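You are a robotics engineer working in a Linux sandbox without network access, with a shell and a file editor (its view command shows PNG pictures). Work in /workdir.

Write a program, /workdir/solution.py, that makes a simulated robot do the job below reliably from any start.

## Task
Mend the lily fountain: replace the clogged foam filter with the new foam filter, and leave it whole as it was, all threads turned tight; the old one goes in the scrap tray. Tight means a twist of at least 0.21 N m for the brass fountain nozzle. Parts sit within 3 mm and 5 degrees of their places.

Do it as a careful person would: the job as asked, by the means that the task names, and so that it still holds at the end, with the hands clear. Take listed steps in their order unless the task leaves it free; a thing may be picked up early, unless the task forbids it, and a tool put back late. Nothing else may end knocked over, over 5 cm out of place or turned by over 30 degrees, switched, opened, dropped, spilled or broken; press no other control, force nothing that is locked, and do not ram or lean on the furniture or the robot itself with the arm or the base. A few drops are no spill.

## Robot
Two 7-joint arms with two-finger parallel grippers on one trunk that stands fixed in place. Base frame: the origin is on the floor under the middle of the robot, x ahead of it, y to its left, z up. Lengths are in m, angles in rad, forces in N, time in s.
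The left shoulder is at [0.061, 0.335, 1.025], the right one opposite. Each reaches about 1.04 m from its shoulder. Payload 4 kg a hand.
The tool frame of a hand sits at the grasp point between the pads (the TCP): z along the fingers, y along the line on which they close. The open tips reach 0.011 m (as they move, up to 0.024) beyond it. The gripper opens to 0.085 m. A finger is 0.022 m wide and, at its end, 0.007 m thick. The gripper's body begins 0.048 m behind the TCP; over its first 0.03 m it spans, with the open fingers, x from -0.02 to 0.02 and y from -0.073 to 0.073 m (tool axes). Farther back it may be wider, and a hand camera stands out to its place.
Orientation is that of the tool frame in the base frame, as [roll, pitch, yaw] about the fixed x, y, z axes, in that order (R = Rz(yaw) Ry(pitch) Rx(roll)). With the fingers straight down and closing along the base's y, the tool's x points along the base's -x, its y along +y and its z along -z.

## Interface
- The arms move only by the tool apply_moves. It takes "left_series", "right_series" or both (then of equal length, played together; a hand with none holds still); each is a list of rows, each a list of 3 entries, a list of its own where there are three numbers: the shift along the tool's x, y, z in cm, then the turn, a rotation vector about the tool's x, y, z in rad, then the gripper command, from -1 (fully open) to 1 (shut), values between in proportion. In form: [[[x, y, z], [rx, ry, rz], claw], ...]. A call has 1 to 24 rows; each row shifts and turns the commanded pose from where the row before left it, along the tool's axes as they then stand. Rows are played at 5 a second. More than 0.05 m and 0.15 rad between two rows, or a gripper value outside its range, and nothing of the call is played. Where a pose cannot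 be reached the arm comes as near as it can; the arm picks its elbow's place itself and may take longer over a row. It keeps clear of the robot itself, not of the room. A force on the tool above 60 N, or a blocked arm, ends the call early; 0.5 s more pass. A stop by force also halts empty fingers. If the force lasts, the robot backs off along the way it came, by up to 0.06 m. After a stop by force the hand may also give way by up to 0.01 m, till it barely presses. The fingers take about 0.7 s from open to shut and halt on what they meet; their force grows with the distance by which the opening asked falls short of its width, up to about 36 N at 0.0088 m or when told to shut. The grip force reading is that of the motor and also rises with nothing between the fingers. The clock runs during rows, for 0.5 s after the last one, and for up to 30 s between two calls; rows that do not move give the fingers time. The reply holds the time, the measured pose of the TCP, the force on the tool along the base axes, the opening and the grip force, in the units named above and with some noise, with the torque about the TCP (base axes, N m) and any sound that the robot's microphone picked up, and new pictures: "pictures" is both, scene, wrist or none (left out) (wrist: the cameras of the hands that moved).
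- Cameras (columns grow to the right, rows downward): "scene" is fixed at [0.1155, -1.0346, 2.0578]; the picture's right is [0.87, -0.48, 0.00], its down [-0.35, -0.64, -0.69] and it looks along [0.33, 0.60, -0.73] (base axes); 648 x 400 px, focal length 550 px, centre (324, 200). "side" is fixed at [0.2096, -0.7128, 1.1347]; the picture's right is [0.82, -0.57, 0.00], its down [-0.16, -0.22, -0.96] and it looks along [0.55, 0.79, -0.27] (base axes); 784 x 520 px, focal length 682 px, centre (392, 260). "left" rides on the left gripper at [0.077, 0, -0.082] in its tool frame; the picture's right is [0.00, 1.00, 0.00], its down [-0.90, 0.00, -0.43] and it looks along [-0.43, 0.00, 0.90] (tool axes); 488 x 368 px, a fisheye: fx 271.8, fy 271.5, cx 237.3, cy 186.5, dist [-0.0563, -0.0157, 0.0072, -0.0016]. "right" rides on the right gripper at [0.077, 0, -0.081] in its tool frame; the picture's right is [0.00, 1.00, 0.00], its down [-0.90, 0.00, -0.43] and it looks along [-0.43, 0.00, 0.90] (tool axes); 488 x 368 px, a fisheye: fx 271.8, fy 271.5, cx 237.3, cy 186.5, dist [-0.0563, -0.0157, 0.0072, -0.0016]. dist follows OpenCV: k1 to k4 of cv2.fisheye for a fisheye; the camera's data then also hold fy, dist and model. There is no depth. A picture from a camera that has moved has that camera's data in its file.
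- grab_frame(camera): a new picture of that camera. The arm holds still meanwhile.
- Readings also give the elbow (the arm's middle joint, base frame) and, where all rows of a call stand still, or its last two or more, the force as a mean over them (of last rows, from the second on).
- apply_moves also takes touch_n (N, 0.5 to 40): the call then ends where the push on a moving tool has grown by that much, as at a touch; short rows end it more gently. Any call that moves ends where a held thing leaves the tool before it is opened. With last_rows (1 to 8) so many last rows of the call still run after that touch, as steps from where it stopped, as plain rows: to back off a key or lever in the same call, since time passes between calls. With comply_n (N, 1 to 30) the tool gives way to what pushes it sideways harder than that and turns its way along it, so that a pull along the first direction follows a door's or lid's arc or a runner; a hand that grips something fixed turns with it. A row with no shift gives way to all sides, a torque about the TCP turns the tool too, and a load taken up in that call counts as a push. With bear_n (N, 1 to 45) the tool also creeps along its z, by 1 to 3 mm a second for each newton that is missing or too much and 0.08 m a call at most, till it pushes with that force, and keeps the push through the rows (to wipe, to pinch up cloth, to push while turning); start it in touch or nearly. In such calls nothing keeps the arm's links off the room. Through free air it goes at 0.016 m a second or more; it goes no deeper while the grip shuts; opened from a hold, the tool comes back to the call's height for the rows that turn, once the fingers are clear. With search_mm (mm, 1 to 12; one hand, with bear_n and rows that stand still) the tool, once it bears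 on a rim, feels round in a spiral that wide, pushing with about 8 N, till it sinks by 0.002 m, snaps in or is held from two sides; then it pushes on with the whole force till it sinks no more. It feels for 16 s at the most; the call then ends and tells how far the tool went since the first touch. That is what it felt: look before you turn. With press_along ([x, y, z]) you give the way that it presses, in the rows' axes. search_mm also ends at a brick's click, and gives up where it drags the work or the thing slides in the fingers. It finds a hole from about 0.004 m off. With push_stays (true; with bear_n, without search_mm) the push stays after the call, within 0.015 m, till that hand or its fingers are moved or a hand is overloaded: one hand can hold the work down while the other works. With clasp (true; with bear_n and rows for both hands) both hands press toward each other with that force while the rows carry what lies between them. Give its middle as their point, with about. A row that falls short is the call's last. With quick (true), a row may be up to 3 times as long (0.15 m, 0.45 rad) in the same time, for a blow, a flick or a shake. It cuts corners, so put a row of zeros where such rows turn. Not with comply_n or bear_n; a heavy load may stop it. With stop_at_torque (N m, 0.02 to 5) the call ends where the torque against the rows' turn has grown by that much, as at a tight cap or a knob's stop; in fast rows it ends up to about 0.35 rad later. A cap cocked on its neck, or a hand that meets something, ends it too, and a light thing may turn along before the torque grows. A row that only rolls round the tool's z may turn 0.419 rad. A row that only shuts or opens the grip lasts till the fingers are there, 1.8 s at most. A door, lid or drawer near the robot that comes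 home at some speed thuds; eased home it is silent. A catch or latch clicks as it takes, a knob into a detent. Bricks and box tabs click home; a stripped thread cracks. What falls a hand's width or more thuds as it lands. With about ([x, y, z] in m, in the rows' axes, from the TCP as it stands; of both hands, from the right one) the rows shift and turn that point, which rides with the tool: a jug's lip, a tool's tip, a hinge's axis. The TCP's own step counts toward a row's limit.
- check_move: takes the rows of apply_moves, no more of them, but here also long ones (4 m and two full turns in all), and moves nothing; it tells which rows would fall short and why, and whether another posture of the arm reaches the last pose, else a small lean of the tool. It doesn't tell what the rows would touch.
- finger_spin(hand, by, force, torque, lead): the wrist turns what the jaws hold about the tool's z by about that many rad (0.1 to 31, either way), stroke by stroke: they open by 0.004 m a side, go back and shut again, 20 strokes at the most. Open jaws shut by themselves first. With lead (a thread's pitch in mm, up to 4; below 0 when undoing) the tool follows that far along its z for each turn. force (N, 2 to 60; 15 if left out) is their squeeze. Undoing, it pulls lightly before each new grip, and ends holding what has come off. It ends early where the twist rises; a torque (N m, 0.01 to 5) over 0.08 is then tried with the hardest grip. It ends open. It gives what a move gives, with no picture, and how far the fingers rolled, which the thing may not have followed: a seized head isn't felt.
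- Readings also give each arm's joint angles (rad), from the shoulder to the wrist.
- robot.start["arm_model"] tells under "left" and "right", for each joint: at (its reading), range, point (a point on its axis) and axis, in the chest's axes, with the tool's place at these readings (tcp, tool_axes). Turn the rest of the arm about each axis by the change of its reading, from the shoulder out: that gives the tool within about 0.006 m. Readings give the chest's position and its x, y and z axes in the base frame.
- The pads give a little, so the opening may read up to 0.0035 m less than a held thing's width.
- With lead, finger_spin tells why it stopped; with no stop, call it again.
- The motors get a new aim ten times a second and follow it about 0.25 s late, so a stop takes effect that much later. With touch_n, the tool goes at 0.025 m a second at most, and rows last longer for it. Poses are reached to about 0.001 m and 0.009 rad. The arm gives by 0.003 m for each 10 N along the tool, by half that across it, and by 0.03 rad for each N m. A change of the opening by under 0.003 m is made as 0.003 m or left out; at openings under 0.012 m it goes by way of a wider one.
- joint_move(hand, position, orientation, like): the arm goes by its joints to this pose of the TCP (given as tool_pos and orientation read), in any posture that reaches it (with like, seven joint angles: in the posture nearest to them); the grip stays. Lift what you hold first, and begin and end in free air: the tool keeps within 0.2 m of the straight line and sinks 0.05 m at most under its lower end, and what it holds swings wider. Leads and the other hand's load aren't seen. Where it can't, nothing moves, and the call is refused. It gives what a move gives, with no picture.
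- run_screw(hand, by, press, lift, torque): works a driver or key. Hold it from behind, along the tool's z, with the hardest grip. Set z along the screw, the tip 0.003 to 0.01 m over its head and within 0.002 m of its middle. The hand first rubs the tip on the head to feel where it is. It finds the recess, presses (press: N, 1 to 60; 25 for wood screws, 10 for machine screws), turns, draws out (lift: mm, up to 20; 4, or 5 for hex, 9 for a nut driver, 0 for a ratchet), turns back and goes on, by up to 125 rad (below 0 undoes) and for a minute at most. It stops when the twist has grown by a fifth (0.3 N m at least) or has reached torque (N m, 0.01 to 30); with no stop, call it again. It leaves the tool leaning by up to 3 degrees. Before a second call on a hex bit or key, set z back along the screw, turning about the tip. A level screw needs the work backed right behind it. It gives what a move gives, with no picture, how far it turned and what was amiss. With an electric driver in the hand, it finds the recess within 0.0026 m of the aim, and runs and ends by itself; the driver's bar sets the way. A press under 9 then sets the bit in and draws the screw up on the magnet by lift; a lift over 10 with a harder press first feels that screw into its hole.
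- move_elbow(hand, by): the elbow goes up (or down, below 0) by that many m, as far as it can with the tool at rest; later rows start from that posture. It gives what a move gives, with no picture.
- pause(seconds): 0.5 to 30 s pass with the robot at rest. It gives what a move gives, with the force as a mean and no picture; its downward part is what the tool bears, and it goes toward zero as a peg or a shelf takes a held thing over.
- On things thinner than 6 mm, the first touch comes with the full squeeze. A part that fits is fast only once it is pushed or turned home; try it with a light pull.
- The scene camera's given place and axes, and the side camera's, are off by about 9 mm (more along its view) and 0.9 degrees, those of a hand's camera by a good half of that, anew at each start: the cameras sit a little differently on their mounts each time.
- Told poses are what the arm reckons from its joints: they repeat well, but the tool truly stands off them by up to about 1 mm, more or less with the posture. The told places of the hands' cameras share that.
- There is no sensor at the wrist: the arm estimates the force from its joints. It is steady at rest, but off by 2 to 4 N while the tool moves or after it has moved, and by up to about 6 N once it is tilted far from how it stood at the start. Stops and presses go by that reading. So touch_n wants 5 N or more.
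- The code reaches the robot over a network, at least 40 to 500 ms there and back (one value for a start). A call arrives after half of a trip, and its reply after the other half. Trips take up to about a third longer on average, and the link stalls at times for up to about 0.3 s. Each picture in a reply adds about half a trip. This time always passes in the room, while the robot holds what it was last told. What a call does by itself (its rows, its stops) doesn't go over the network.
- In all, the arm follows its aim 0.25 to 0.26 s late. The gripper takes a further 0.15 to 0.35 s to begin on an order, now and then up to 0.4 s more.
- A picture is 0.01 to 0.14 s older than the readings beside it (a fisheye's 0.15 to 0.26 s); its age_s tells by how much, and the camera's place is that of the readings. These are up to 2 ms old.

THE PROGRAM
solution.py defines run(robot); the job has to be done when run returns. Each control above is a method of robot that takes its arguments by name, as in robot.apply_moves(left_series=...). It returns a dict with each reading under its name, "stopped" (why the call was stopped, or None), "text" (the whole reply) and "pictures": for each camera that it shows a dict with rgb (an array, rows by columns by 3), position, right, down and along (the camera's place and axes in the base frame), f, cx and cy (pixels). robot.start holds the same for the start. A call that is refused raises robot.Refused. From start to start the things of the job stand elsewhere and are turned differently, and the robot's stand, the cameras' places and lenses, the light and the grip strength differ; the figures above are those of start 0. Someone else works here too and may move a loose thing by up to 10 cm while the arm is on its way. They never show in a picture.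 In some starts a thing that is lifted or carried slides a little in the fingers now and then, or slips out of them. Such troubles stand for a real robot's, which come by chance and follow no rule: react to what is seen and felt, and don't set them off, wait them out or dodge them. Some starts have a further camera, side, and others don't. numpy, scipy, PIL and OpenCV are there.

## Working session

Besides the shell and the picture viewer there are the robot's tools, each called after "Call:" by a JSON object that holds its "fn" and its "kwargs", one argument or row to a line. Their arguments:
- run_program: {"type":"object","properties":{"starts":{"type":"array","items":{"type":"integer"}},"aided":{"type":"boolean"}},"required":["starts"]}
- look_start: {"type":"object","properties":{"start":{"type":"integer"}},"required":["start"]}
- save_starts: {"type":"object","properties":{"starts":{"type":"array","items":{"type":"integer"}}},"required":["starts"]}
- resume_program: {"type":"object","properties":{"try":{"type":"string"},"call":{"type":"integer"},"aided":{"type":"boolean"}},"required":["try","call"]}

Start 0 reads:
time_s: 0.0
left_tool_pos: [0.4436, 0.1225, 1.0802]
left_orientation: [-3.142, 0.0, -3.142]
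left_contact_force: [-0.1, 0.0, 0.1]
left_torque: [0.0, -0.01, 0.0]
left_gripper_width: 0.0853
left_grip_force: 0.0
left_joint angles: [0.122, 0.349, -0.546, 1.375, 0.18, 1.466, 2.482]
left_elbow: [0.2, 0.319, 1.4209]
right_tool_pos: [0.4165, -0.1936, 1.1133]
right_orientation: [3.14, 0.001, -3.141]
right_contact_force: [0.0, -0.6, 0.2]
right_torque: [0.12, -0.02, 0.0]
right_gripper_width: 0.0853
right_grip_force: 0.0
right_joint angles: [-0.428, 0.316, -1.096, 1.442, 0.279, 1.55, 2.489]
right_elbow: [0.1701, -0.3899, 1.4269]
chest position: [0.0, -0.0001, 1.0249]
chest axes: [[1.0, 0.0, 0.0], [0.0, 1.0, 0.0], [0.0, 0.0, 1.0]]
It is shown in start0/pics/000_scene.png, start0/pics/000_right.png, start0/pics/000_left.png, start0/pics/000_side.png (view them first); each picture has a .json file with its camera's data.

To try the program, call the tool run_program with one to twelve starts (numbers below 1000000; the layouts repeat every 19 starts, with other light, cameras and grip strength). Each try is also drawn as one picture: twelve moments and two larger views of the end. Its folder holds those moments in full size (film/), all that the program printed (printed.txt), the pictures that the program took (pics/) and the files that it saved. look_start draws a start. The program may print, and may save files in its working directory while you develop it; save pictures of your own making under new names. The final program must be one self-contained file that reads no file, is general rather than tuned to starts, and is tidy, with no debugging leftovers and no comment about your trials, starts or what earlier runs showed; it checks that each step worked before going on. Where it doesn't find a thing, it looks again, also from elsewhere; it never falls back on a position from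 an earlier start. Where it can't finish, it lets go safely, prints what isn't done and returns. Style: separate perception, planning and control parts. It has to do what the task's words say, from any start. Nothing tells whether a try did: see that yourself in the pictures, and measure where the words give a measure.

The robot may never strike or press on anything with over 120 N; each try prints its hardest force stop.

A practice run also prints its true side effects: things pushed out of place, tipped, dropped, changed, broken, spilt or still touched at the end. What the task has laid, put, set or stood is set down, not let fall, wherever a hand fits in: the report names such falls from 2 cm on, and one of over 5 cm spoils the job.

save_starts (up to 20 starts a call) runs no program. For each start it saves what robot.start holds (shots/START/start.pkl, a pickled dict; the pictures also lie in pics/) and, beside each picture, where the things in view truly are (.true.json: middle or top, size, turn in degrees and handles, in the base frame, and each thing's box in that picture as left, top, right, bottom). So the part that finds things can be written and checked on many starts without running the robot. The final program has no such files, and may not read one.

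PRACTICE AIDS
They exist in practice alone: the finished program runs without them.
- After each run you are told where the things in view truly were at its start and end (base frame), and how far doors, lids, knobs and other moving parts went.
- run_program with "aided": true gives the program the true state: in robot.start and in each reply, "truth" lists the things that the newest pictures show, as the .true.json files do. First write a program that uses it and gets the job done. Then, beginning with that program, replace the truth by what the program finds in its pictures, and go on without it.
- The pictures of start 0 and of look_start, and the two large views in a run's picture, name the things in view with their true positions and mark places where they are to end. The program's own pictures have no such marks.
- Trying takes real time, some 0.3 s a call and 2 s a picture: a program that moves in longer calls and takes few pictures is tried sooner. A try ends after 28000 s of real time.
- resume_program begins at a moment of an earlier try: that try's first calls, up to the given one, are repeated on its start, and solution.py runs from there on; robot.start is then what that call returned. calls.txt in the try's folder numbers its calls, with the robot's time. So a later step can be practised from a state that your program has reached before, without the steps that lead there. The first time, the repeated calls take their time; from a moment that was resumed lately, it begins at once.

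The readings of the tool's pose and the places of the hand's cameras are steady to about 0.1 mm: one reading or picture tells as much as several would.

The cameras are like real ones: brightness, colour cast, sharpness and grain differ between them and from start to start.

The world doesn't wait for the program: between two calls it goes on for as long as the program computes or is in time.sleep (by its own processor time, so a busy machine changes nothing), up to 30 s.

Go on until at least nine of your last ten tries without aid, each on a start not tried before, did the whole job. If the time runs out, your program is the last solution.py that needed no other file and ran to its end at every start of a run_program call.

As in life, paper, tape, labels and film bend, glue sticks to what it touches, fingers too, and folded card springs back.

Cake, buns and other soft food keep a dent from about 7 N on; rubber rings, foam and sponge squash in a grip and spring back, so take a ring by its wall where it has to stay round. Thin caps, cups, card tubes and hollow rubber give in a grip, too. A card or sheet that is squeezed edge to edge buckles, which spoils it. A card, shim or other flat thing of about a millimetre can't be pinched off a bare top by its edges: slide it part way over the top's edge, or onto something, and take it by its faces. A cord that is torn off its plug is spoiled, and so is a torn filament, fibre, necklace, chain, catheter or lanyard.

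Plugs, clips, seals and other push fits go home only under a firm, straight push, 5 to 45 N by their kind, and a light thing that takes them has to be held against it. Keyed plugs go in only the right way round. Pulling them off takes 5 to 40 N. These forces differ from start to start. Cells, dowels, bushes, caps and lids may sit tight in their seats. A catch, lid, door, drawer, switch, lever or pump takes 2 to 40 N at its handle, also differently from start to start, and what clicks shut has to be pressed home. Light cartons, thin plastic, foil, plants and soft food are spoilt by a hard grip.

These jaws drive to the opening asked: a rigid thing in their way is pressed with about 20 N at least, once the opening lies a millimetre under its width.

```bash
cd /workdir; ls -laR . | head -50; cat start0/pics/*.json; nproc; free -g
```

```text
.:
total 16
drwxr-xr-x  4 agent agent 4096 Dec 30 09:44 .
drwxr-xr-x 22 root  root  4096 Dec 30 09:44 ..
drwxr-xr-x  2 agent agent 4096 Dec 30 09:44 pics
drwxr-xr-x  3 agent agent 4096 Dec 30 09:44 start0

./pics:
total 8
drwxr-xr-x 2 agent agent 4096 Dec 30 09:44 .
drwxr-xr-x 4 agent agent 4096 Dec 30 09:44 ..

./start0:
total 12
drwxr-xr-x 3 agent agent 4096 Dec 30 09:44 .
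drwxr-xr-x 4 agent agent 4096 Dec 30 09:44 ..
drwxr-xr-x 2 agent agent 4096 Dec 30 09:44 pics

./start0/pics:
total 1484
drwxr-xr-x 2 agent agent   4096 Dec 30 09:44 .
drwxr-xr-x 3 agent agent   4096 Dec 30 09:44 ..
-rw-r--r-- 1 agent agent    275 Jan  1  1970 000_left.json
-rw-r--r-- 1 agent agent 254997 Jan  1  1970 000_left.png
-rw-r--r-- 1 agent agent    272 Jan  1  1970 000_right.json
-rw-r--r-- 1 agent agent 268698 Jan  1  1970 000_right.png
-rw-r--r-- 1 agent agent    198 Jan  1  1970 000_scene.json
-rw-r--r-- 1 agent agent 376751 Jan  1  1970 000_scene.png
-rw-r--r-- 1 agent agent    199 Jan  1  1970 000_side.json
-rw-r--r-- 1 agent agent 589172 Jan  1  1970 000_side.png
{"position": [0.3668, 0.1223, 1.1615], "right": [-0.0003, 1.0, -0.0006], "down": [0.9026, 0.0005, 0.4305], "along": [0.4305, -0.0004, -0.9026], "f": 271.8, "cx": 237.3, "cy": 186.5, "fy": 271.5, "dist": [-0.0563, -0.0157, 0.0072, -0.0016], "model": "fisheye", "age_s": 0.197}{"position": [0.34, -0.1935, 1.1944], "right": [0.0005, 1.0, 0.0007], "down": [0.9018, -0.0008, 0.4322], "along": [0.4322, 0.0004, -0.9018], "f": 271.8, "cx": 237.3, "cy": 186.5, "fy": 271.5, "dist": [-0.0563, -0.0157, 0.0072, -0.0016], "model": "fisheye", "age_s": 0.174}{"position": [0.1155, -1.0346, 2.0578], "right": [0.8745, -0.4849, 0.0], "down": [-0.3524, -0.6355, -0.687], "along": [0.3332, 0.6008, -0.7266], "f": 549.5, "cx": 324.0, "cy": 200.0, "age_s": 0.037}{"position": [0.2096, -0.7128, 1.1347], "right": [0.8224, -0.5689, 0.0], "down": [-0.1554, -0.2247, -0.9619], "along": [0.5472, 0.7911, -0.2732], "f": 682.5, "cx": 392.0, "cy": 260.0, "age_s": 0.036}2
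               total        used        free      shared  buff/cache   available
Mem:               3           0           3           0           0           3
Swap:              0           0           0
```

View /workdir/start0/pics/000_scene.png

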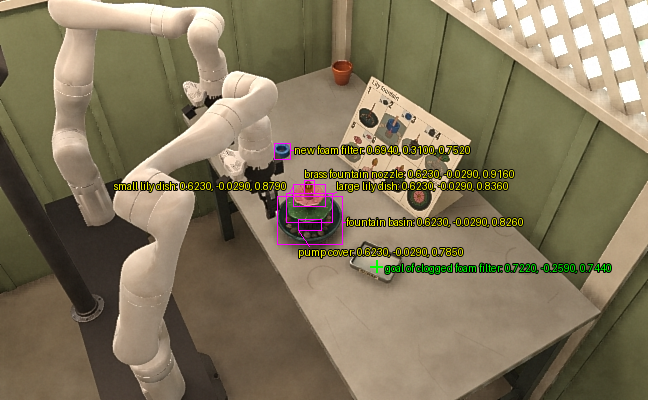

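View /workdir/start0/pics/000_side.png

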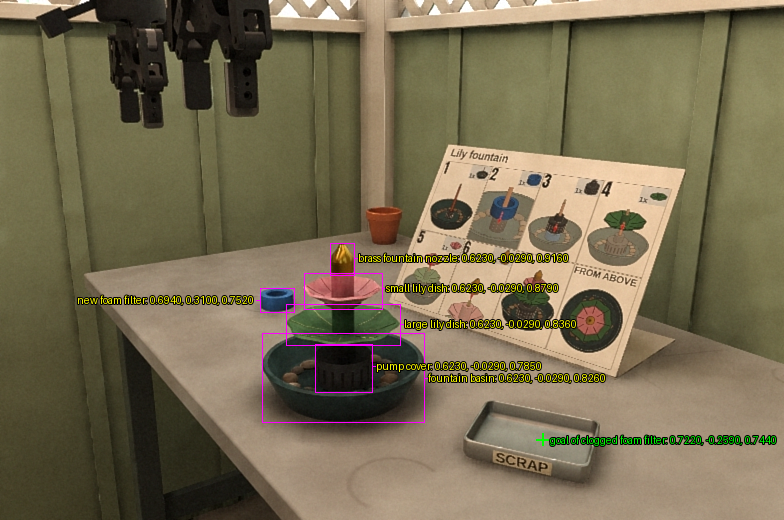

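View /workdir/start0/pics/000_left.png

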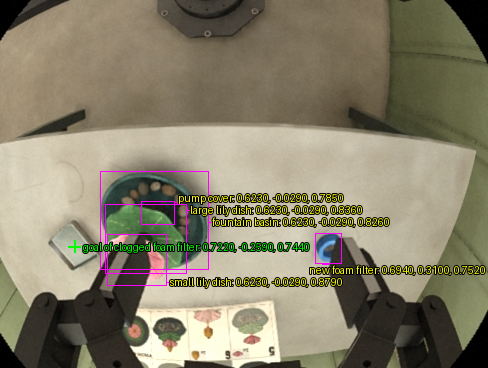

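View /workdir/start0/pics/000_right.png

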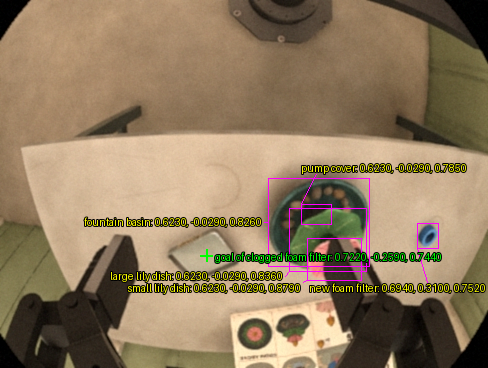

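Call:
{"fn": "save_starts", "kwargs": {
  "starts": [0,1,2,3,4,5,6,7,8,9,10,11,12,13,14,15,16,17,18]
}}

```text
shots/0: start.pkl, pics/000_scene.true.json, pics/000_right.true.json, pics/000_left.true.json, pics/000_side.true.json
shots/1: start.pkl, pics/000_scene.true.json, pics/000_right.true.json, pics/000_left.true.json, pics/000_side.true.json
shots/2: start.pkl, pics/000_scene.true.json, pics/000_right.true.json, pics/000_left.true.json, pics/000_side.true.json
shots/3: start.pkl, pics/000_scene.true.json, pics/000_right.true.json, pics/000_left.true.json, pics/000_side.true.json
shots/4: start.pkl, pics/000_scene.true.json, pics/000_right.true.json, pics/000_left.true.json, pics/000_side.true.json
shots/5: start.pkl, pics/000_scene.true.json, pics/000_right.true.json, pics/000_left.true.json, pics/000_side.true.json
shots/6: start.pkl, pics/000_scene.true.json, pics/000_right.true.json, pics/000_left.true.json, pics/000_side.true.json
shots/7: start.pkl, pics/000_scene.true.json, pics/000_right.true.json, pics/000_left.true.json, pics/000_side.true.json
shots/8: start.pkl, pics/000_scene.true.json, pics/000_right.true.json, pics/000_left.true.json, pics/000_side.true.json
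shots/9: start.pkl, pics/000_scene.true.json, pics/000_right.true.json, pics/000_left.true.json, pics/000_side.true.json
shots/10: start.pkl, pics/000_scene.true.json, pics/000_right.true.json, pics/000_left.true.json, pics/000_side.true.json
shots/11: start.pkl, pics/000_scene.true.json, pics/000_right.true.json, pics/000_left.true.json, pics/000_side.true.json
shots/12: start.pkl, pics/000_scene.true.json, pics/000_right.true.json, pics/000_left.true.json, pics/000_side.true.json
shots/13: start.pkl, pics/000_scene.true.json, pics/000_right.true.json, pics/000_left.true.json, pics/000_side.true.json
shots/14: start.pkl, pics/000_scene.true.json, pics/000_right.true.json, pics/000_left.true.json, pics/000_side.true.json
shots/15: start.pkl, pics/000_scene.true.json, pics/000_right.true.json, pics/000_left.true.json, pics/000_side.true.json
shots/16: start.pkl, pics/000_scene.true.json, pics/000_right.true.json, pics/000_left.true.json, pics/000_side.true.json
shots/17: start.pkl, pics/000_scene.true.json, pics/000_right.true.json, pics/000_left.true.json, pics/000_side.true.json
shots/18: start.pkl, pics/000_scene.true.json, pics/000_right.true.json, pics/000_left.true.json, pics/000_side.true.json
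```

```bash
cd /workdir; ls shots/0 shots/0/pics; cat shots/0/pics/000_side.true.json; echo; python3 -c "
import pickle,numpy as np
s=pickle.load(open('shots/0/start.pkl','rb'))
for k,v in s.items():
    if k=='pictures':
        for c,p in v.items(): print(c,{a:(b.shape if hasattr(b,'shape') else b) for a,b in p.items()})
    else: print(k,v)
"; python3 -V; python3 -c "import cv2,scipy,numpy;print(cv2.__version__,scipy.__version__,numpy.__version__)"; pip list 2>/dev/null
```

```text
shots/0:
pics
start.pkl

shots/0/pics:
000_left.json
000_left.png
000_left.true.json
000_right.json
000_right.png
000_right.true.json
000_scene.json
000_scene.png
000_scene.true.json
000_side.json
000_side.png
000_side.true.json
{"time_s": 0.0, "things": [{"name": "fountain basin", "centre": [0.623, -0.029, 0.826], "size": [0.202, 0.202, 0.171], "yaw": -83.0, "tilt": 0, "foot_top_z": [0.74, 0.911], "box": [262, 333, 424, 422]}, {"name": "new foam filter", "centre": [0.694, 0.31, 0.752], "size": [0.056, 0.056, 0.024], "yaw": -90.0, "tilt": 0, "foot_top_z": [0.74, 0.764], "box": [260, 288, 294, 312]}, {"name": "pump cover", "centre": [0.623, -0.029, 0.785], "size": [0.07, 0.07, 0.058], "yaw": -83.0, "tilt": 0, "foot_top_z": [0.756, 0.814], "box": [315, 344, 372, 392]}, {"name": "large lily dish", "centre": [0.623, -0.029, 0.836], "size": [0.136, 0.136, 0.045], "yaw": -83.0, "tilt": 0, "foot_top_z": [0.814, 0.859], "box": [286, 304, 400, 345]}, {"name": "small lily dish", "centre": [0.623, -0.029, 0.879], "size": [0.092, 0.092, 0.04], "yaw": -83.0, "tilt": 0, "foot_top_z": [0.859, 0.899], "box": [304, 273, 382, 309]}, {"name": "brass fountain nozzle", "centre": [0.623, -0.029, 0.916], "size": [0.028, 0.028, 0.034], "yaw": -83.0, "tilt": 0, "foot_top_z": [0.899, 0.933], "box": [330, 243, 354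, 275]}, {"name": "scrap", "top": [0.722, -0.259, 0.744], "size": [0.124, 0.094], "yaw": -58.0}]}
stopped None
text time_s: 0.0
left_tool_pos: [0.4436, 0.1225, 1.0802]
left_orientation: [-3.142, 0.0, -3.142]
left_contact_force: [-0.1, 0.0, 0.1]
left_torque: [0.0, -0.01, 0.0]
left_gripper_width: 0.0853
left_grip_force: 0.0
left_joint angles: [0.122, 0.349, -0.546, 1.375, 0.18, 1.466, 2.482]
left_elbow: [0.2, 0.319, 1.4209]
right_tool_pos: [0.4165, -0.1936, 1.1133]
right_orientation: [3.14, 0.001, -3.141]
right_contact_force: [0.0, -0.6, 0.2]
right_torque: [0.12, -0.02, 0.0]
right_gripper_width: 0.0853
right_grip_force: 0.0
right_joint angles: [-0.428, 0.316, -1.096, 1.442, 0.279, 1.55, 2.489]
right_elbow: [0.1701, -0.3899, 1.4269]
chest position: [0.0, -0.0001, 1.0249]
chest axes: [[1.0, 0.0, 0.0], [0.0, 1.0, 0.0], [0.0, 0.0, 1.0]]
time_s 0.0
left_tool_pos [0.4436, 0.1225, 1.0802]
left_orientation [-3.142, 0.0, -3.142]
left_contact_force [-0.1, 0.0, 0.1]
left_torque [0.0, -0.01, 0.0]
left_gripper_width 0.0853
left_grip_force 0.0
left_joint angles [0.122, 0.349, -0.546, 1.375, 0.18, 1.466, 2.482]
left_elbow [0.2, 0.319, 1.4209]
right_tool_pos [0.4165, -0.1936, 1.1133]
right_orientation [3.14, 0.001, -3.141]
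right_contact_force [0.0, -0.6, 0.2]
right_torque [0.12, -0.02, 0.0]
right_gripper_width 0.0853
right_grip_force 0.0
right_joint angles [-0.428, 0.316, -1.096, 1.442, 0.279, 1.55, 2.489]
right_elbow [0.1701, -0.3899, 1.4269]
chest position [0.0, -0.0001, 1.0249]
chest axes [[1.0, 0.0, 0.0], [0.0, 1.0, 0.0], [0.0, 0.0, 1.0]]
scene {'position': (3,), 'right': (3,), 'down': (3,), 'along': (3,), 'f': 549.5, 'cx': 324.0, 'cy': 200.0, 'age_s': 0.037, 'rgb': (400, 648, 3)}
right {'position': (3,), 'right': (3,), 'down': (3,), 'along': (3,), 'f': 271.8, 'cx': 237.3, 'cy': 186.5, 'fy': 271.5, 'dist': (4,), 'model': 'fisheye', 'age_s': 0.174, 'rgb': (368, 488, 3)}
left {'position': (3,), 'right': (3,), 'down': (3,), 'along': (3,), 'f': 271.8, 'cx': 237.3, 'cy': 186.5, 'fy': 271.5, 'dist': (4,), 'model': 'fisheye', 'age_s': 0.197, 'rgb': (368, 488, 3)}
side {'position': (3,), 'right': (3,), 'down': (3,), 'along': (3,), 'f': 682.5, 'cx': 392.0, 'cy': 260.0, 'age_s': 0.036, 'rgb': (520, 784, 3)}
arm_model {'left': {'at': [0.122, 0.34854, -0.54542, 1.37549, 0.17925, 1.4666, 2.48203], 'range': [[-3.05433, 3.05433], [-2.19911, 2.19911], [-3.05433, 3.05433], [0.03491, 2.53073], [-3.05433, 3.05433], [-2.04204, 2.04204], [-3.05433, 3.05433]], 'point': [[0.06, 0.33, -0.1284], [0.0607, 0.3353, 0.0], [0.1327, 0.3329, 0.1977], [0.2003, 0.3191, 0.3966], [0.3604, 0.1872, 0.376], [0.4436, 0.1225, 0.365], [0.4435, 0.1224, 0.1976]], 'axis': [[0.0, 0.0, -1.0], [0.1217, 0.9926, 0.0], [0.339, -0.0416, 0.9399], [0.588, 0.7892, -0.1772], [0.7862, -0.6091, -0.104], [0.6125, 0.7905, 0.0002], [0.0001, 0.0002, -1.0]], 'slides': [False, False, False, False, False, False, False], 'tcp': [0.4435, 0.1224, 0.0555], 'tool_axes': [[-1.0, -0.0005, -0.0001], [-0.0005, 1.0, 0.0002], [0.0001, 0.0002, -1.0]]}, 'right':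 {'at': [-0.42795, 0.31573, -1.09659, 1.44147, 0.27995, 1.55038, 2.48849], 'range': [[-3.05433, 3.05433], [-2.19911, 2.19911], [-3.05433, 3.05433], [0.03491, 2.53073], [-3.05433, 3.05433], [-2.04204, 2.04204], [-3.05433, 3.05433]], 'point': [[0.06, -0.33, -0.1284], [0.0578, -0.3349, 0.0], [0.1145, -0.3678, 0.2], [0.1703, -0.39, 0.4017], [0.3321, -0.2586, 0.3998], [0.4162, -0.1941, 0.3979], [0.4164, -0.1937, 0.2304]], 'axis': [[0.0, 0.0, 1.0], [0.415, 0.9098, 0.0], [-0.2824, 0.1289, -0.9506], [-0.5798, 0.7665, 0.2762], [-0.7943, -0.6073, 0.0179], [-0.6074, 0.7944, 0.0], [-0.002, -0.0015, 1.0]], 'slides': [False, False, False, False, False, False, False], 'tcp': [0.4167, -0.1935, 0.0884], 'tool_axes': [[-1.0, 0.0003, -0.002], [0.0003, 1.0, 0.0015], [0.002, 0.0015, -1.0]]}}
Python 3.13.15
4.12.0 1.16.1 2.3.5
```

```bash
cd /workdir; python3 -c "
import pickle,numpy as np,json,glob
for i in range(19):
    s=pickle.load(open(f'shots/{i}/start.pkl','rb'))
    T={}
    for f in glob.glob(f'shots/{i}/pics/*.true.json'):
        for t in json.load(open(f))['things']: T[t['name']]=t
    print(i,list(s['pictures']),s['left_tool_pos'],s['right_tool_pos'],s['chest position'], s['pictures']['scene']['position'], s['pictures'].get('side',{}).get('position'))
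    for n,t in T.items(): print('    ',n,t.get('centre',t.get('top')),t['size'],t['yaw'],t.get('foot_top_z'))
"
python3 -c "
from PIL import Image
import pickle
for cam in ['scene','side','left','right']:
    ims=[]
    for i in range(19):
        s=pickle.load(open(f'shots/{i}/start.pkl','rb'))
        if cam in s['pictures']: ims.append(Image.fromarray(s['pictures'][cam]['rgb']))
    w,h=ims[0].size
    for k in range(0,len(ims),9):
        M=Image.new('RGB',(w*3,h*3))
        for j,im in enumerate(ims[k:k+9]): M.paste(im,((j%3)*w,(j//3)*h))
        M.save(f'/tmp/m_{cam}_{k//9}.png')
"
```

```text
0 ['scene', 'right', 'left', 'side'] [0.4436, 0.1225, 1.0802] [0.4165, -0.1936, 1.1133] [0.0, -0.0001, 1.0249] [ 0.1155 -1.0346  2.0578] [ 0.2096 -0.7128  1.1347]
     fountain basin [0.623, -0.029, 0.826] [0.202, 0.202, 0.171] -83.0 [0.74, 0.911]
     new foam filter [0.694, 0.31, 0.752] [0.056, 0.056, 0.024] -90.0 [0.74, 0.764]
     pump cover [0.623, -0.029, 0.785] [0.07, 0.07, 0.058] -83.0 [0.756, 0.814]
     large lily dish [0.623, -0.029, 0.836] [0.136, 0.136, 0.045] -83.0 [0.814, 0.859]
     small lily dish [0.623, -0.029, 0.879] [0.092, 0.092, 0.04] -83.0 [0.859, 0.899]
     brass fountain nozzle [0.623, -0.029, 0.916] [0.028, 0.028, 0.034] -83.0 [0.899, 0.933]
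     scrap [0.722, -0.259, 0.744] [0.124, 0.094] -58.0 None
1 ['scene', 'right', 'left', 'side'] [0.4566, 0.2958, 1.1058] [0.5212, -0.1532, 1.0348] [-0.0001, -0.0001, 1.0246] [0.3811 0.6706 1.476 ] [-0.2395  0.8145  1.2543]
     fountain basin [0.634, 0.161, 0.826] [0.202, 0.202, 0.171] -126.0 [0.74, 0.911]
     new foam filter [0.676, 0.371, 0.752] [0.056, 0.056, 0.024] 122.0 [0.74, 0.764]
     pump cover [0.634, 0.161, 0.785] [0.07, 0.07, 0.058] -126.0 [0.756, 0.814]
     large lily dish [0.634, 0.161, 0.836] [0.136, 0.136, 0.045] -126.0 [0.814, 0.859]
     small lily dish [0.634, 0.161, 0.879] [0.092, 0.092, 0.04] -126.0 [0.859, 0.899]
     brass fountain nozzle [0.634, 0.161, 0.916] [0.028, 0.028, 0.034] -126.0 [0.899, 0.933]
     scrap [0.611, -0.083, 0.744] [0.124, 0.094] -106.0 None
     scrap tray [0.611, -0.083, 0.751] [0.13, 0.1, 0.022] -106.0 [0.74, 0.762]
2 ['scene', 'right', 'left', 'side'] [0.4556, 0.2947, 1.0344] [0.4526, -0.0858, 1.0551] [0.0, -0.0001, 1.0247] [0.5022 0.7656 1.3967] [ 0.0146 -0.7577  1.2311]
     fountain basin [0.732, 0.145, 0.826] [0.202, 0.202, 0.171] -88.0 [0.74, 0.911]
     new foam filter [0.564, 0.368, 0.752] [0.056, 0.056, 0.024] 5.0 [0.74, 0.764]
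     pump cover [0.732, 0.145, 0.785] [0.07, 0.07, 0.058] -88.0 [0.756, 0.814]
     large lily dish [0.732, 0.145, 0.836] [0.136, 0.136, 0.045] -88.0 [0.814, 0.859]
     small lily dish [0.732, 0.145, 0.879] [0.092, 0.092, 0.04] -88.0 [0.859, 0.899]
     brass fountain nozzle [0.732, 0.145, 0.916] [0.028, 0.028, 0.034] -88.0 [0.899, 0.933]
     scrap [0.738, -0.079, 0.744] [0.124, 0.094] -92.0 None
     scrap tray [0.738, -0.079, 0.751] [0.13, 0.1, 0.022] -92.0 [0.74, 0.762]
3 ['scene', 'right', 'left', 'side'] [0.4807, 0.3203, 1.0843] [0.367, -0.0808, 1.1373] [-0.0, -0.0001, 1.0248] [ 0.4916 -0.584   1.4199] [0.1273 0.7631 1.182 ]
     fountain basin [0.712, 0.135, 0.826] [0.202, 0.202, 0.171] -60.0 [0.74, 0.911]
     new foam filter [0.707, 0.409, 0.752] [0.056, 0.056, 0.024] -63.0 [0.74, 0.764]
     pump cover [0.712, 0.135, 0.785] [0.07, 0.07, 0.058] -60.0 [0.756, 0.814]
     large lily dish [0.712, 0.135, 0.836] [0.136, 0.136, 0.045] -60.0 [0.814, 0.859]
     small lily dish [0.712, 0.135, 0.879] [0.092, 0.092, 0.04] -60.0 [0.859, 0.899]
     brass fountain nozzle [0.712, 0.135, 0.916] [0.028, 0.028, 0.034] -60.0 [0.899, 0.933]
     scrap [0.794, -0.12, 0.744] [0.124, 0.094] -127.0 None
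4 ['scene', 'right', 'left', 'side'] [0.4223, 0.1819, 1.1334] [0.4313, -0.1598, 1.0803] [-0.0002, 0.0, 1.0249] [0.344  0.6213 1.8708] [0.4589 0.7466 1.1108]
     fountain basin [0.579, 0.007, 0.826] [0.202, 0.202, 0.171] -86.0 [0.74, 0.911]
     new foam filter [0.464, 0.182, 0.752] [0.056, 0.056, 0.024] -88.0 [0.74, 0.764]
     pump cover [0.579, 0.007, 0.785] [0.07, 0.07, 0.058] -86.0 [0.756, 0.814]
     large lily dish [0.579, 0.007, 0.836] [0.136, 0.136, 0.045] -86.0 [0.814, 0.859]
     small lily dish [0.579, 0.007, 0.879] [0.092, 0.092, 0.04] -86.0 [0.859, 0.899]
     brass fountain nozzle [0.579, 0.007, 0.916] [0.028, 0.028, 0.034] -86.0 [0.899, 0.933]
     scrap [0.576, -0.212, 0.744] [0.124, 0.094] -92.0 None
     scrap tray [0.576, -0.212, 0.751] [0.13, 0.1, 0.022] -92.0 [0.74, 0.762]
5 ['scene', 'right', 'left', 'side'] [0.4399, 0.1336, 1.0412] [0.4175, -0.1917, 1.1252] [-0.0, 0.0, 1.0248] [ 0.3952 -0.689   1.4408] [ 0.0398 -1.4197  1.5159]
     fountain basin [0.562, 0.024, 0.826] [0.202, 0.202, 0.171] -127.0 [0.74, 0.911]
     new foam filter [0.563, 0.263, 0.752] [0.056, 0.056, 0.024] -62.0 [0.74, 0.764]
     pump cover [0.562, 0.024, 0.785] [0.07, 0.07, 0.058] -127.0 [0.756, 0.814]
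     large lily dish [0.562, 0.024, 0.836] [0.136, 0.136, 0.045] -127.0 [0.814, 0.859]
     small lily dish [0.562, 0.024, 0.879] [0.092, 0.092, 0.04] -127.0 [0.859, 0.899]
     brass fountain nozzle [0.562, 0.024, 0.916] [0.028, 0.028, 0.034] -127.0 [0.899, 0.933]
     scrap [0.661, -0.262, 0.744] [0.124, 0.094] -81.0 None
6 ['scene', 'right', 'left', 'side'] [0.4238, 0.1792, 1.1204] [0.4451, -0.1167, 1.0556] [-0.0, 0.0, 1.0249] [0.4504 0.6545 1.4986] [ 0.2644 -0.649   1.1277]
     fountain basin [0.719, 0.105, 0.826] [0.202, 0.202, 0.171] -90.0 [0.74, 0.911]
     new foam filter [0.691, 0.277, 0.752] [0.056, 0.056, 0.024] -129.0 [0.74, 0.764]
     pump cover [0.719, 0.105, 0.785] [0.07, 0.07, 0.058] -90.0 [0.756, 0.814]
     large lily dish [0.719, 0.105, 0.836] [0.136, 0.136, 0.045] -90.0 [0.814, 0.859]
     small lily dish [0.719, 0.105, 0.879] [0.092, 0.092, 0.04] -90.0 [0.859, 0.899]
     brass fountain nozzle [0.719, 0.105, 0.916] [0.028, 0.028, 0.034] -90.0 [0.899, 0.933]
     scrap [0.611, -0.104, 0.744] [0.124, 0.094] -74.0 None
     scrap tray [0.611, -0.104, 0.751] [0.13, 0.1, 0.022] -74.0 [0.74, 0.762]
7 ['scene', 'right', 'left', 'side'] [0.4617, 0.2868, 1.0517] [0.4442, -0.1191, 1.115] [-0.0001, -0.0002, 1.0247] [0.7686 0.7498 1.3621] [ 0.1451 -0.5884  1.2107]
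     fountain basin [0.581, 0.164, 0.826] [0.202, 0.202, 0.171] -98.0 [0.74, 0.911]
     new foam filter [0.631, 0.357, 0.752] [0.056, 0.056, 0.024] -43.0 [0.74, 0.764]
     pump cover [0.581, 0.164, 0.785] [0.07, 0.07, 0.058] -98.0 [0.756, 0.814]
     large lily dish [0.581, 0.164, 0.836] [0.136, 0.136, 0.045] -98.0 [0.814, 0.859]
     small lily dish [0.581, 0.164, 0.879] [0.092, 0.092, 0.04] -98.0 [0.859, 0.899]
     brass fountain nozzle [0.581, 0.164, 0.916] [0.028, 0.028, 0.034] -98.0 [0.899, 0.933]
     scrap [0.562, -0.159, 0.744] [0.124, 0.094] -88.0 None
     scrap tray [0.562, -0.159, 0.751] [0.13, 0.1, 0.022] -88.0 [0.74, 0.762]
8 ['scene', 'right', 'left', 'side'] [0.3875, 0.2479, 1.1177] [0.5115, -0.184, 1.0447] [-0.0002, -0.0, 1.0249] [ 0.8659 -0.2967  1.6298] [ 0.1751 -0.6061  1.2075]
     fountain basin [0.535, 0.113, 0.826] [0.202, 0.202, 0.171] -80.0 [0.74, 0.911]
     new foam filter [0.592, 0.412, 0.752] [0.056, 0.056, 0.024] -14.0 [0.74, 0.764]
     pump cover [0.535, 0.113, 0.785] [0.07, 0.07, 0.058] -80.0 [0.756, 0.814]
     large lily dish [0.535, 0.113, 0.836] [0.136, 0.136, 0.045] -80.0 [0.814, 0.859]
     small lily dish [0.535, 0.113, 0.879] [0.092, 0.092, 0.04] -80.0 [0.859, 0.899]
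     brass fountain nozzle [0.535, 0.113, 0.916] [0.028, 0.028, 0.034] -80.0 [0.899, 0.933]
     scrap [0.502, -0.114, 0.744] [0.124, 0.094] -80.0 None
     scrap tray [0.502, -0.114, 0.751] [0.13, 0.1, 0.022] -80.0 [0.74, 0.762]
9 ['scene', 'right', 'left', 'side'] [0.4217, 0.1825, 1.1204] [0.4243, -0.178, 1.1383] [-0.0, -0.0, 1.0247] [ 0.4931 -0.5096  1.5075] [ 8.0000e-04 -8.1540e-01  1.3585e+00]
     fountain basin [0.692, 0.1, 0.826] [0.202, 0.202, 0.171] -71.0 [0.74, 0.911]
     new foam filter [0.583, 0.311, 0.752] [0.056, 0.056, 0.024] 49.0 [0.74, 0.764]
     pump cover [0.692, 0.1, 0.785] [0.07, 0.07, 0.058] -71.0 [0.756, 0.814]
     large lily dish [0.692, 0.1, 0.836] [0.136, 0.136, 0.045] -71.0 [0.814, 0.859]
     small lily dish [0.692, 0.1, 0.879] [0.092, 0.092, 0.04] -71.0 [0.859, 0.899]
     brass fountain nozzle [0.692, 0.1, 0.916] [0.028, 0.028, 0.034] -71.0 [0.899, 0.933]
     scrap [0.723, -0.137, 0.744] [0.124, 0.094] -87.0 None
10 ['scene', 'right', 'left', 'side'] [0.4857, 0.3692, 1.0566] [0.442, -0.125, 1.0633] [0.0, 0.0002, 1.0249] [ 0.8396 -0.5465  1.419 ] [ 0.2016 -0.6107  1.1996]
     fountain basin [0.655, 0.171, 0.826] [0.202, 0.202, 0.171] -102.0 [0.74, 0.911]
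     new foam filter [0.664, 0.346, 0.752] [0.056, 0.056, 0.024] 112.0 [0.74, 0.764]
     pump cover [0.655, 0.171, 0.785] [0.07, 0.07, 0.058] -102.0 [0.756, 0.814]
     large lily dish [0.655, 0.171, 0.836] [0.136, 0.136, 0.045] -102.0 [0.814, 0.859]
     small lily dish [0.655, 0.171, 0.879] [0.092, 0.092, 0.04] -102.0 [0.859, 0.899]
     brass fountain nozzle [0.655, 0.171, 0.916] [0.028, 0.028, 0.034] -102.0 [0.899, 0.933]
     scrap [0.545, -0.106, 0.744] [0.124, 0.094] -103.0 None
     scrap tray [0.545, -0.106, 0.751] [0.13, 0.1, 0.022] -103.0 [0.74, 0.762]
11 ['scene', 'right', 'left', 'side'] [0.4819, 0.2507, 1.0416] [0.452, -0.0849, 1.0419] [0.0001, 0.0001, 1.0247] [0.2795 0.7152 1.348 ] [ 0.9627 -0.5968  1.1495]
     fountain basin [0.582, 0.135, 0.826] [0.202, 0.202, 0.171] -37.0 [0.74, 0.911]
     new foam filter [0.618, 0.365, 0.752] [0.056, 0.056, 0.024] 109.0 [0.74, 0.764]
     pump cover [0.582, 0.135, 0.785] [0.07, 0.07, 0.058] -37.0 [0.756, 0.814]
     large lily dish [0.582, 0.135, 0.836] [0.136, 0.136, 0.045] -37.0 [0.814, 0.859]
     small lily dish [0.582, 0.135, 0.879] [0.092, 0.092, 0.04] -37.0 [0.859, 0.899]
     brass fountain nozzle [0.582, 0.135, 0.916] [0.028, 0.028, 0.034] -37.0 [0.899, 0.933]
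     scrap [0.652, -0.115, 0.744] [0.124, 0.094] -104.0 None
     scrap tray [0.652, -0.115, 0.751] [0.13, 0.1, 0.022] -104.0 [0.74, 0.762]
12 ['scene', 'right', 'left', 'side'] [0.3886, 0.2458, 1.116] [0.4522, -0.083, 1.0991] [-0.0002, 0.0001, 1.0248] [-0.1406  0.7225  1.6635] [ 0.3285 -0.6444  1.1243]
     fountain basin [0.58, 0.153, 0.826] [0.202, 0.202, 0.171] -104.0 [0.74, 0.911]
     new foam filter [0.473, 0.38, 0.752] [0.056, 0.056, 0.024] 167.0 [0.74, 0.764]
     pump cover [0.58, 0.153, 0.785] [0.07, 0.07, 0.058] -104.0 [0.756, 0.814]
     large lily dish [0.58, 0.153, 0.836] [0.136, 0.136, 0.045] -104.0 [0.814, 0.859]
     small lily dish [0.58, 0.153, 0.879] [0.092, 0.092, 0.04] -104.0 [0.859, 0.899]
     brass fountain nozzle [0.58, 0.153, 0.916] [0.028, 0.028, 0.034] -104.0 [0.899, 0.933]
     scrap [0.561, -0.118, 0.744] [0.124, 0.094] -94.0 None
     scrap tray [0.561, -0.118, 0.751] [0.13, 0.1, 0.022] -94.0 [0.74, 0.762]
13 ['scene', 'right', 'left', 'side'] [0.4462, 0.3109, 1.0634] [0.4442, -0.1189, 1.0642] [0.0002, -0.0, 1.0248] [ 0.4047 -1.1197  1.8507] [ 0.4172 -0.6341  1.0862]
     fountain basin [0.599, 0.169, 0.826] [0.202, 0.202, 0.171] -83.0 [0.74, 0.911]
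     new foam filter [0.557, 0.448, 0.752] [0.056, 0.056, 0.024] -46.0 [0.74, 0.764]
     pump cover [0.599, 0.169, 0.785] [0.07, 0.07, 0.058] -83.0 [0.756, 0.814]
     large lily dish [0.599, 0.169, 0.836] [0.136, 0.136, 0.045] -83.0 [0.814, 0.859]
     small lily dish [0.599, 0.169, 0.879] [0.092, 0.092, 0.04] -83.0 [0.859, 0.899]
     brass fountain nozzle [0.599, 0.169, 0.916] [0.028, 0.028, 0.034] -83.0 [0.899, 0.933]
     scrap [0.61, -0.077, 0.744] [0.124, 0.094] -74.0 None
     scrap tray [0.61, -0.077, 0.751] [0.13, 0.1, 0.022] -74.0 [0.74, 0.762]
14 ['scene', 'right', 'left', 'side'] [0.4329, 0.1565, 1.0572] [0.4253, -0.1746, 1.1417] [0.0001, 0.0001, 1.0248] [0.2253 0.5898 1.3832] [ 0.2594 -0.6903  1.1463]
     fountain basin [0.58, 0.045, 0.826] [0.202, 0.202, 0.171] -109.0 [0.74, 0.911]
     new foam filter [0.654, 0.25, 0.752] [0.056, 0.056, 0.024] -17.0 [0.74, 0.764]
     pump cover [0.58, 0.045, 0.785] [0.07, 0.07, 0.058] -109.0 [0.756, 0.814]
     large lily dish [0.58, 0.045, 0.836] [0.136, 0.136, 0.045] -109.0 [0.814, 0.859]
     small lily dish [0.58, 0.045, 0.879] [0.092, 0.092, 0.04] -109.0 [0.859, 0.899]
     brass fountain nozzle [0.58, 0.045, 0.916] [0.028, 0.028, 0.034] -109.0 [0.899, 0.933]
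     scrap [0.581, -0.184, 0.744] [0.124, 0.094] -88.0 None
     scrap tray [0.581, -0.184, 0.751] [0.13, 0.1, 0.022] -88.0 [0.74, 0.762]
15 ['scene', 'right', 'left', 'side'] [0.4022, 0.2206, 1.0908] [0.4455, -0.1132, 1.0398] [-0.0001, -0.0001, 1.0247] [0.5317 0.6496 1.6568] [ 0.8305 -0.6752  1.2028]
     fountain basin [0.571, 0.135, 0.826] [0.202, 0.202, 0.171] -116.0 [0.74, 0.911]
     new foam filter [0.659, 0.346, 0.752] [0.056, 0.056, 0.024] -113.0 [0.74, 0.764]
     pump cover [0.571, 0.135, 0.785] [0.07, 0.07, 0.058] -116.0 [0.756, 0.814]
     large lily dish [0.571, 0.135, 0.836] [0.136, 0.136, 0.045] -116.0 [0.814, 0.859]
     small lily dish [0.571, 0.135, 0.879] [0.092, 0.092, 0.04] -116.0 [0.859, 0.899]
     brass fountain nozzle [0.571, 0.135, 0.916] [0.028, 0.028, 0.034] -116.0 [0.899, 0.933]
     scrap [0.491, -0.091, 0.744] [0.124, 0.094] -93.0 None
     scrap tray [0.491, -0.091, 0.751] [0.13, 0.1, 0.022] -93.0 [0.74, 0.762]
16 ['scene', 'right', 'left', 'side'] [0.5057, 0.1993, 1.0556] [0.4374, -0.1428, 1.126] [-0.0001, 0.0001, 1.025] [0.1769 0.6368 1.4444] [-0.0071 -0.6472  1.1602]
     fountain basin [0.499, 0.042, 0.826] [0.202, 0.202, 0.171] -81.0 [0.74, 0.911]
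     new foam filter [0.445, 0.299, 0.752] [0.056, 0.056, 0.024] 89.0 [0.74, 0.764]
     pump cover [0.499, 0.042, 0.785] [0.07, 0.07, 0.058] -81.0 [0.756, 0.814]
     large lily dish [0.499, 0.042, 0.836] [0.136, 0.136, 0.045] -81.0 [0.814, 0.859]
     small lily dish [0.499, 0.042, 0.879] [0.092, 0.092, 0.04] -81.0 [0.859, 0.899]
     brass fountain nozzle [0.499, 0.042, 0.916] [0.028, 0.028, 0.034] -81.0 [0.899, 0.933]
     scrap [0.533, -0.21, 0.744] [0.124, 0.094] -119.0 None
     lily fountain leaflet [0.75, 0.031, 0.873] [0.42, 0.193, 0.265] -89.0 [0.74, 1.005]
     scrap tray [0.533, -0.21, 0.751] [0.13, 0.1, 0.022] -119.0 [0.74, 0.762]
17 ['scene', 'right', 'left', 'side'] [0.4717, 0.3833, 1.1124] [0.443, -0.1238, 1.0941] [-0.0002, -0.0001, 1.0248] [ 0.009  -0.3151  1.4741] [ 0.5137 -1.0251  1.3048]
     fountain basin [0.575, 0.163, 0.826] [0.202, 0.202, 0.171] -97.0 [0.74, 0.911]
     new foam filter [0.442, 0.367, 0.752] [0.056, 0.056, 0.024] 77.0 [0.74, 0.764]
     pump cover [0.575, 0.163, 0.785] [0.07, 0.07, 0.058] -97.0 [0.756, 0.814]
     large lily dish [0.575, 0.163, 0.836] [0.136, 0.136, 0.045] -97.0 [0.814, 0.859]
     small lily dish [0.575, 0.163, 0.879] [0.092, 0.092, 0.04] -97.0 [0.859, 0.899]
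     brass fountain nozzle [0.575, 0.163, 0.916] [0.028, 0.028, 0.034] -97.0 [0.899, 0.933]
     scrap [0.516, -0.084, 0.744] [0.124, 0.094] -117.0 None
     scrap tray [0.516, -0.084, 0.751] [0.13, 0.1, 0.022] -117.0 [0.74, 0.762]
18 ['scene', 'right', 'left', 'side'] [0.4526, 0.4339, 1.0544] [0.4533, -0.076, 1.0913] [0.0002, 0.0001, 1.0248] [0.0994 0.6715 1.5342] [ 0.2488 -0.5969  1.2757]
     fountain basin [0.56, 0.197, 0.826] [0.202, 0.202, 0.171] -52.0 [0.74, 0.911]
     new foam filter [0.609, 0.439, 0.752] [0.056, 0.056, 0.024] -14.0 [0.74, 0.764]
     pump cover [0.56, 0.197, 0.785] [0.07, 0.07, 0.058] -52.0 [0.756, 0.814]
     large lily dish [0.56, 0.197, 0.836] [0.136, 0.136, 0.045] -52.0 [0.814, 0.859]
     small lily dish [0.56, 0.197, 0.879] [0.092, 0.092, 0.04] -52.0 [0.859, 0.899]
     brass fountain nozzle [0.56, 0.197, 0.916] [0.028, 0.028, 0.034] -52.0 [0.899, 0.933]
     scrap [0.455, -0.061, 0.744] [0.124, 0.094] -63.0 None
     scrap tray [0.455, -0.061, 0.751] [0.13, 0.1, 0.022] -63.0 [0.74, 0.762]
```

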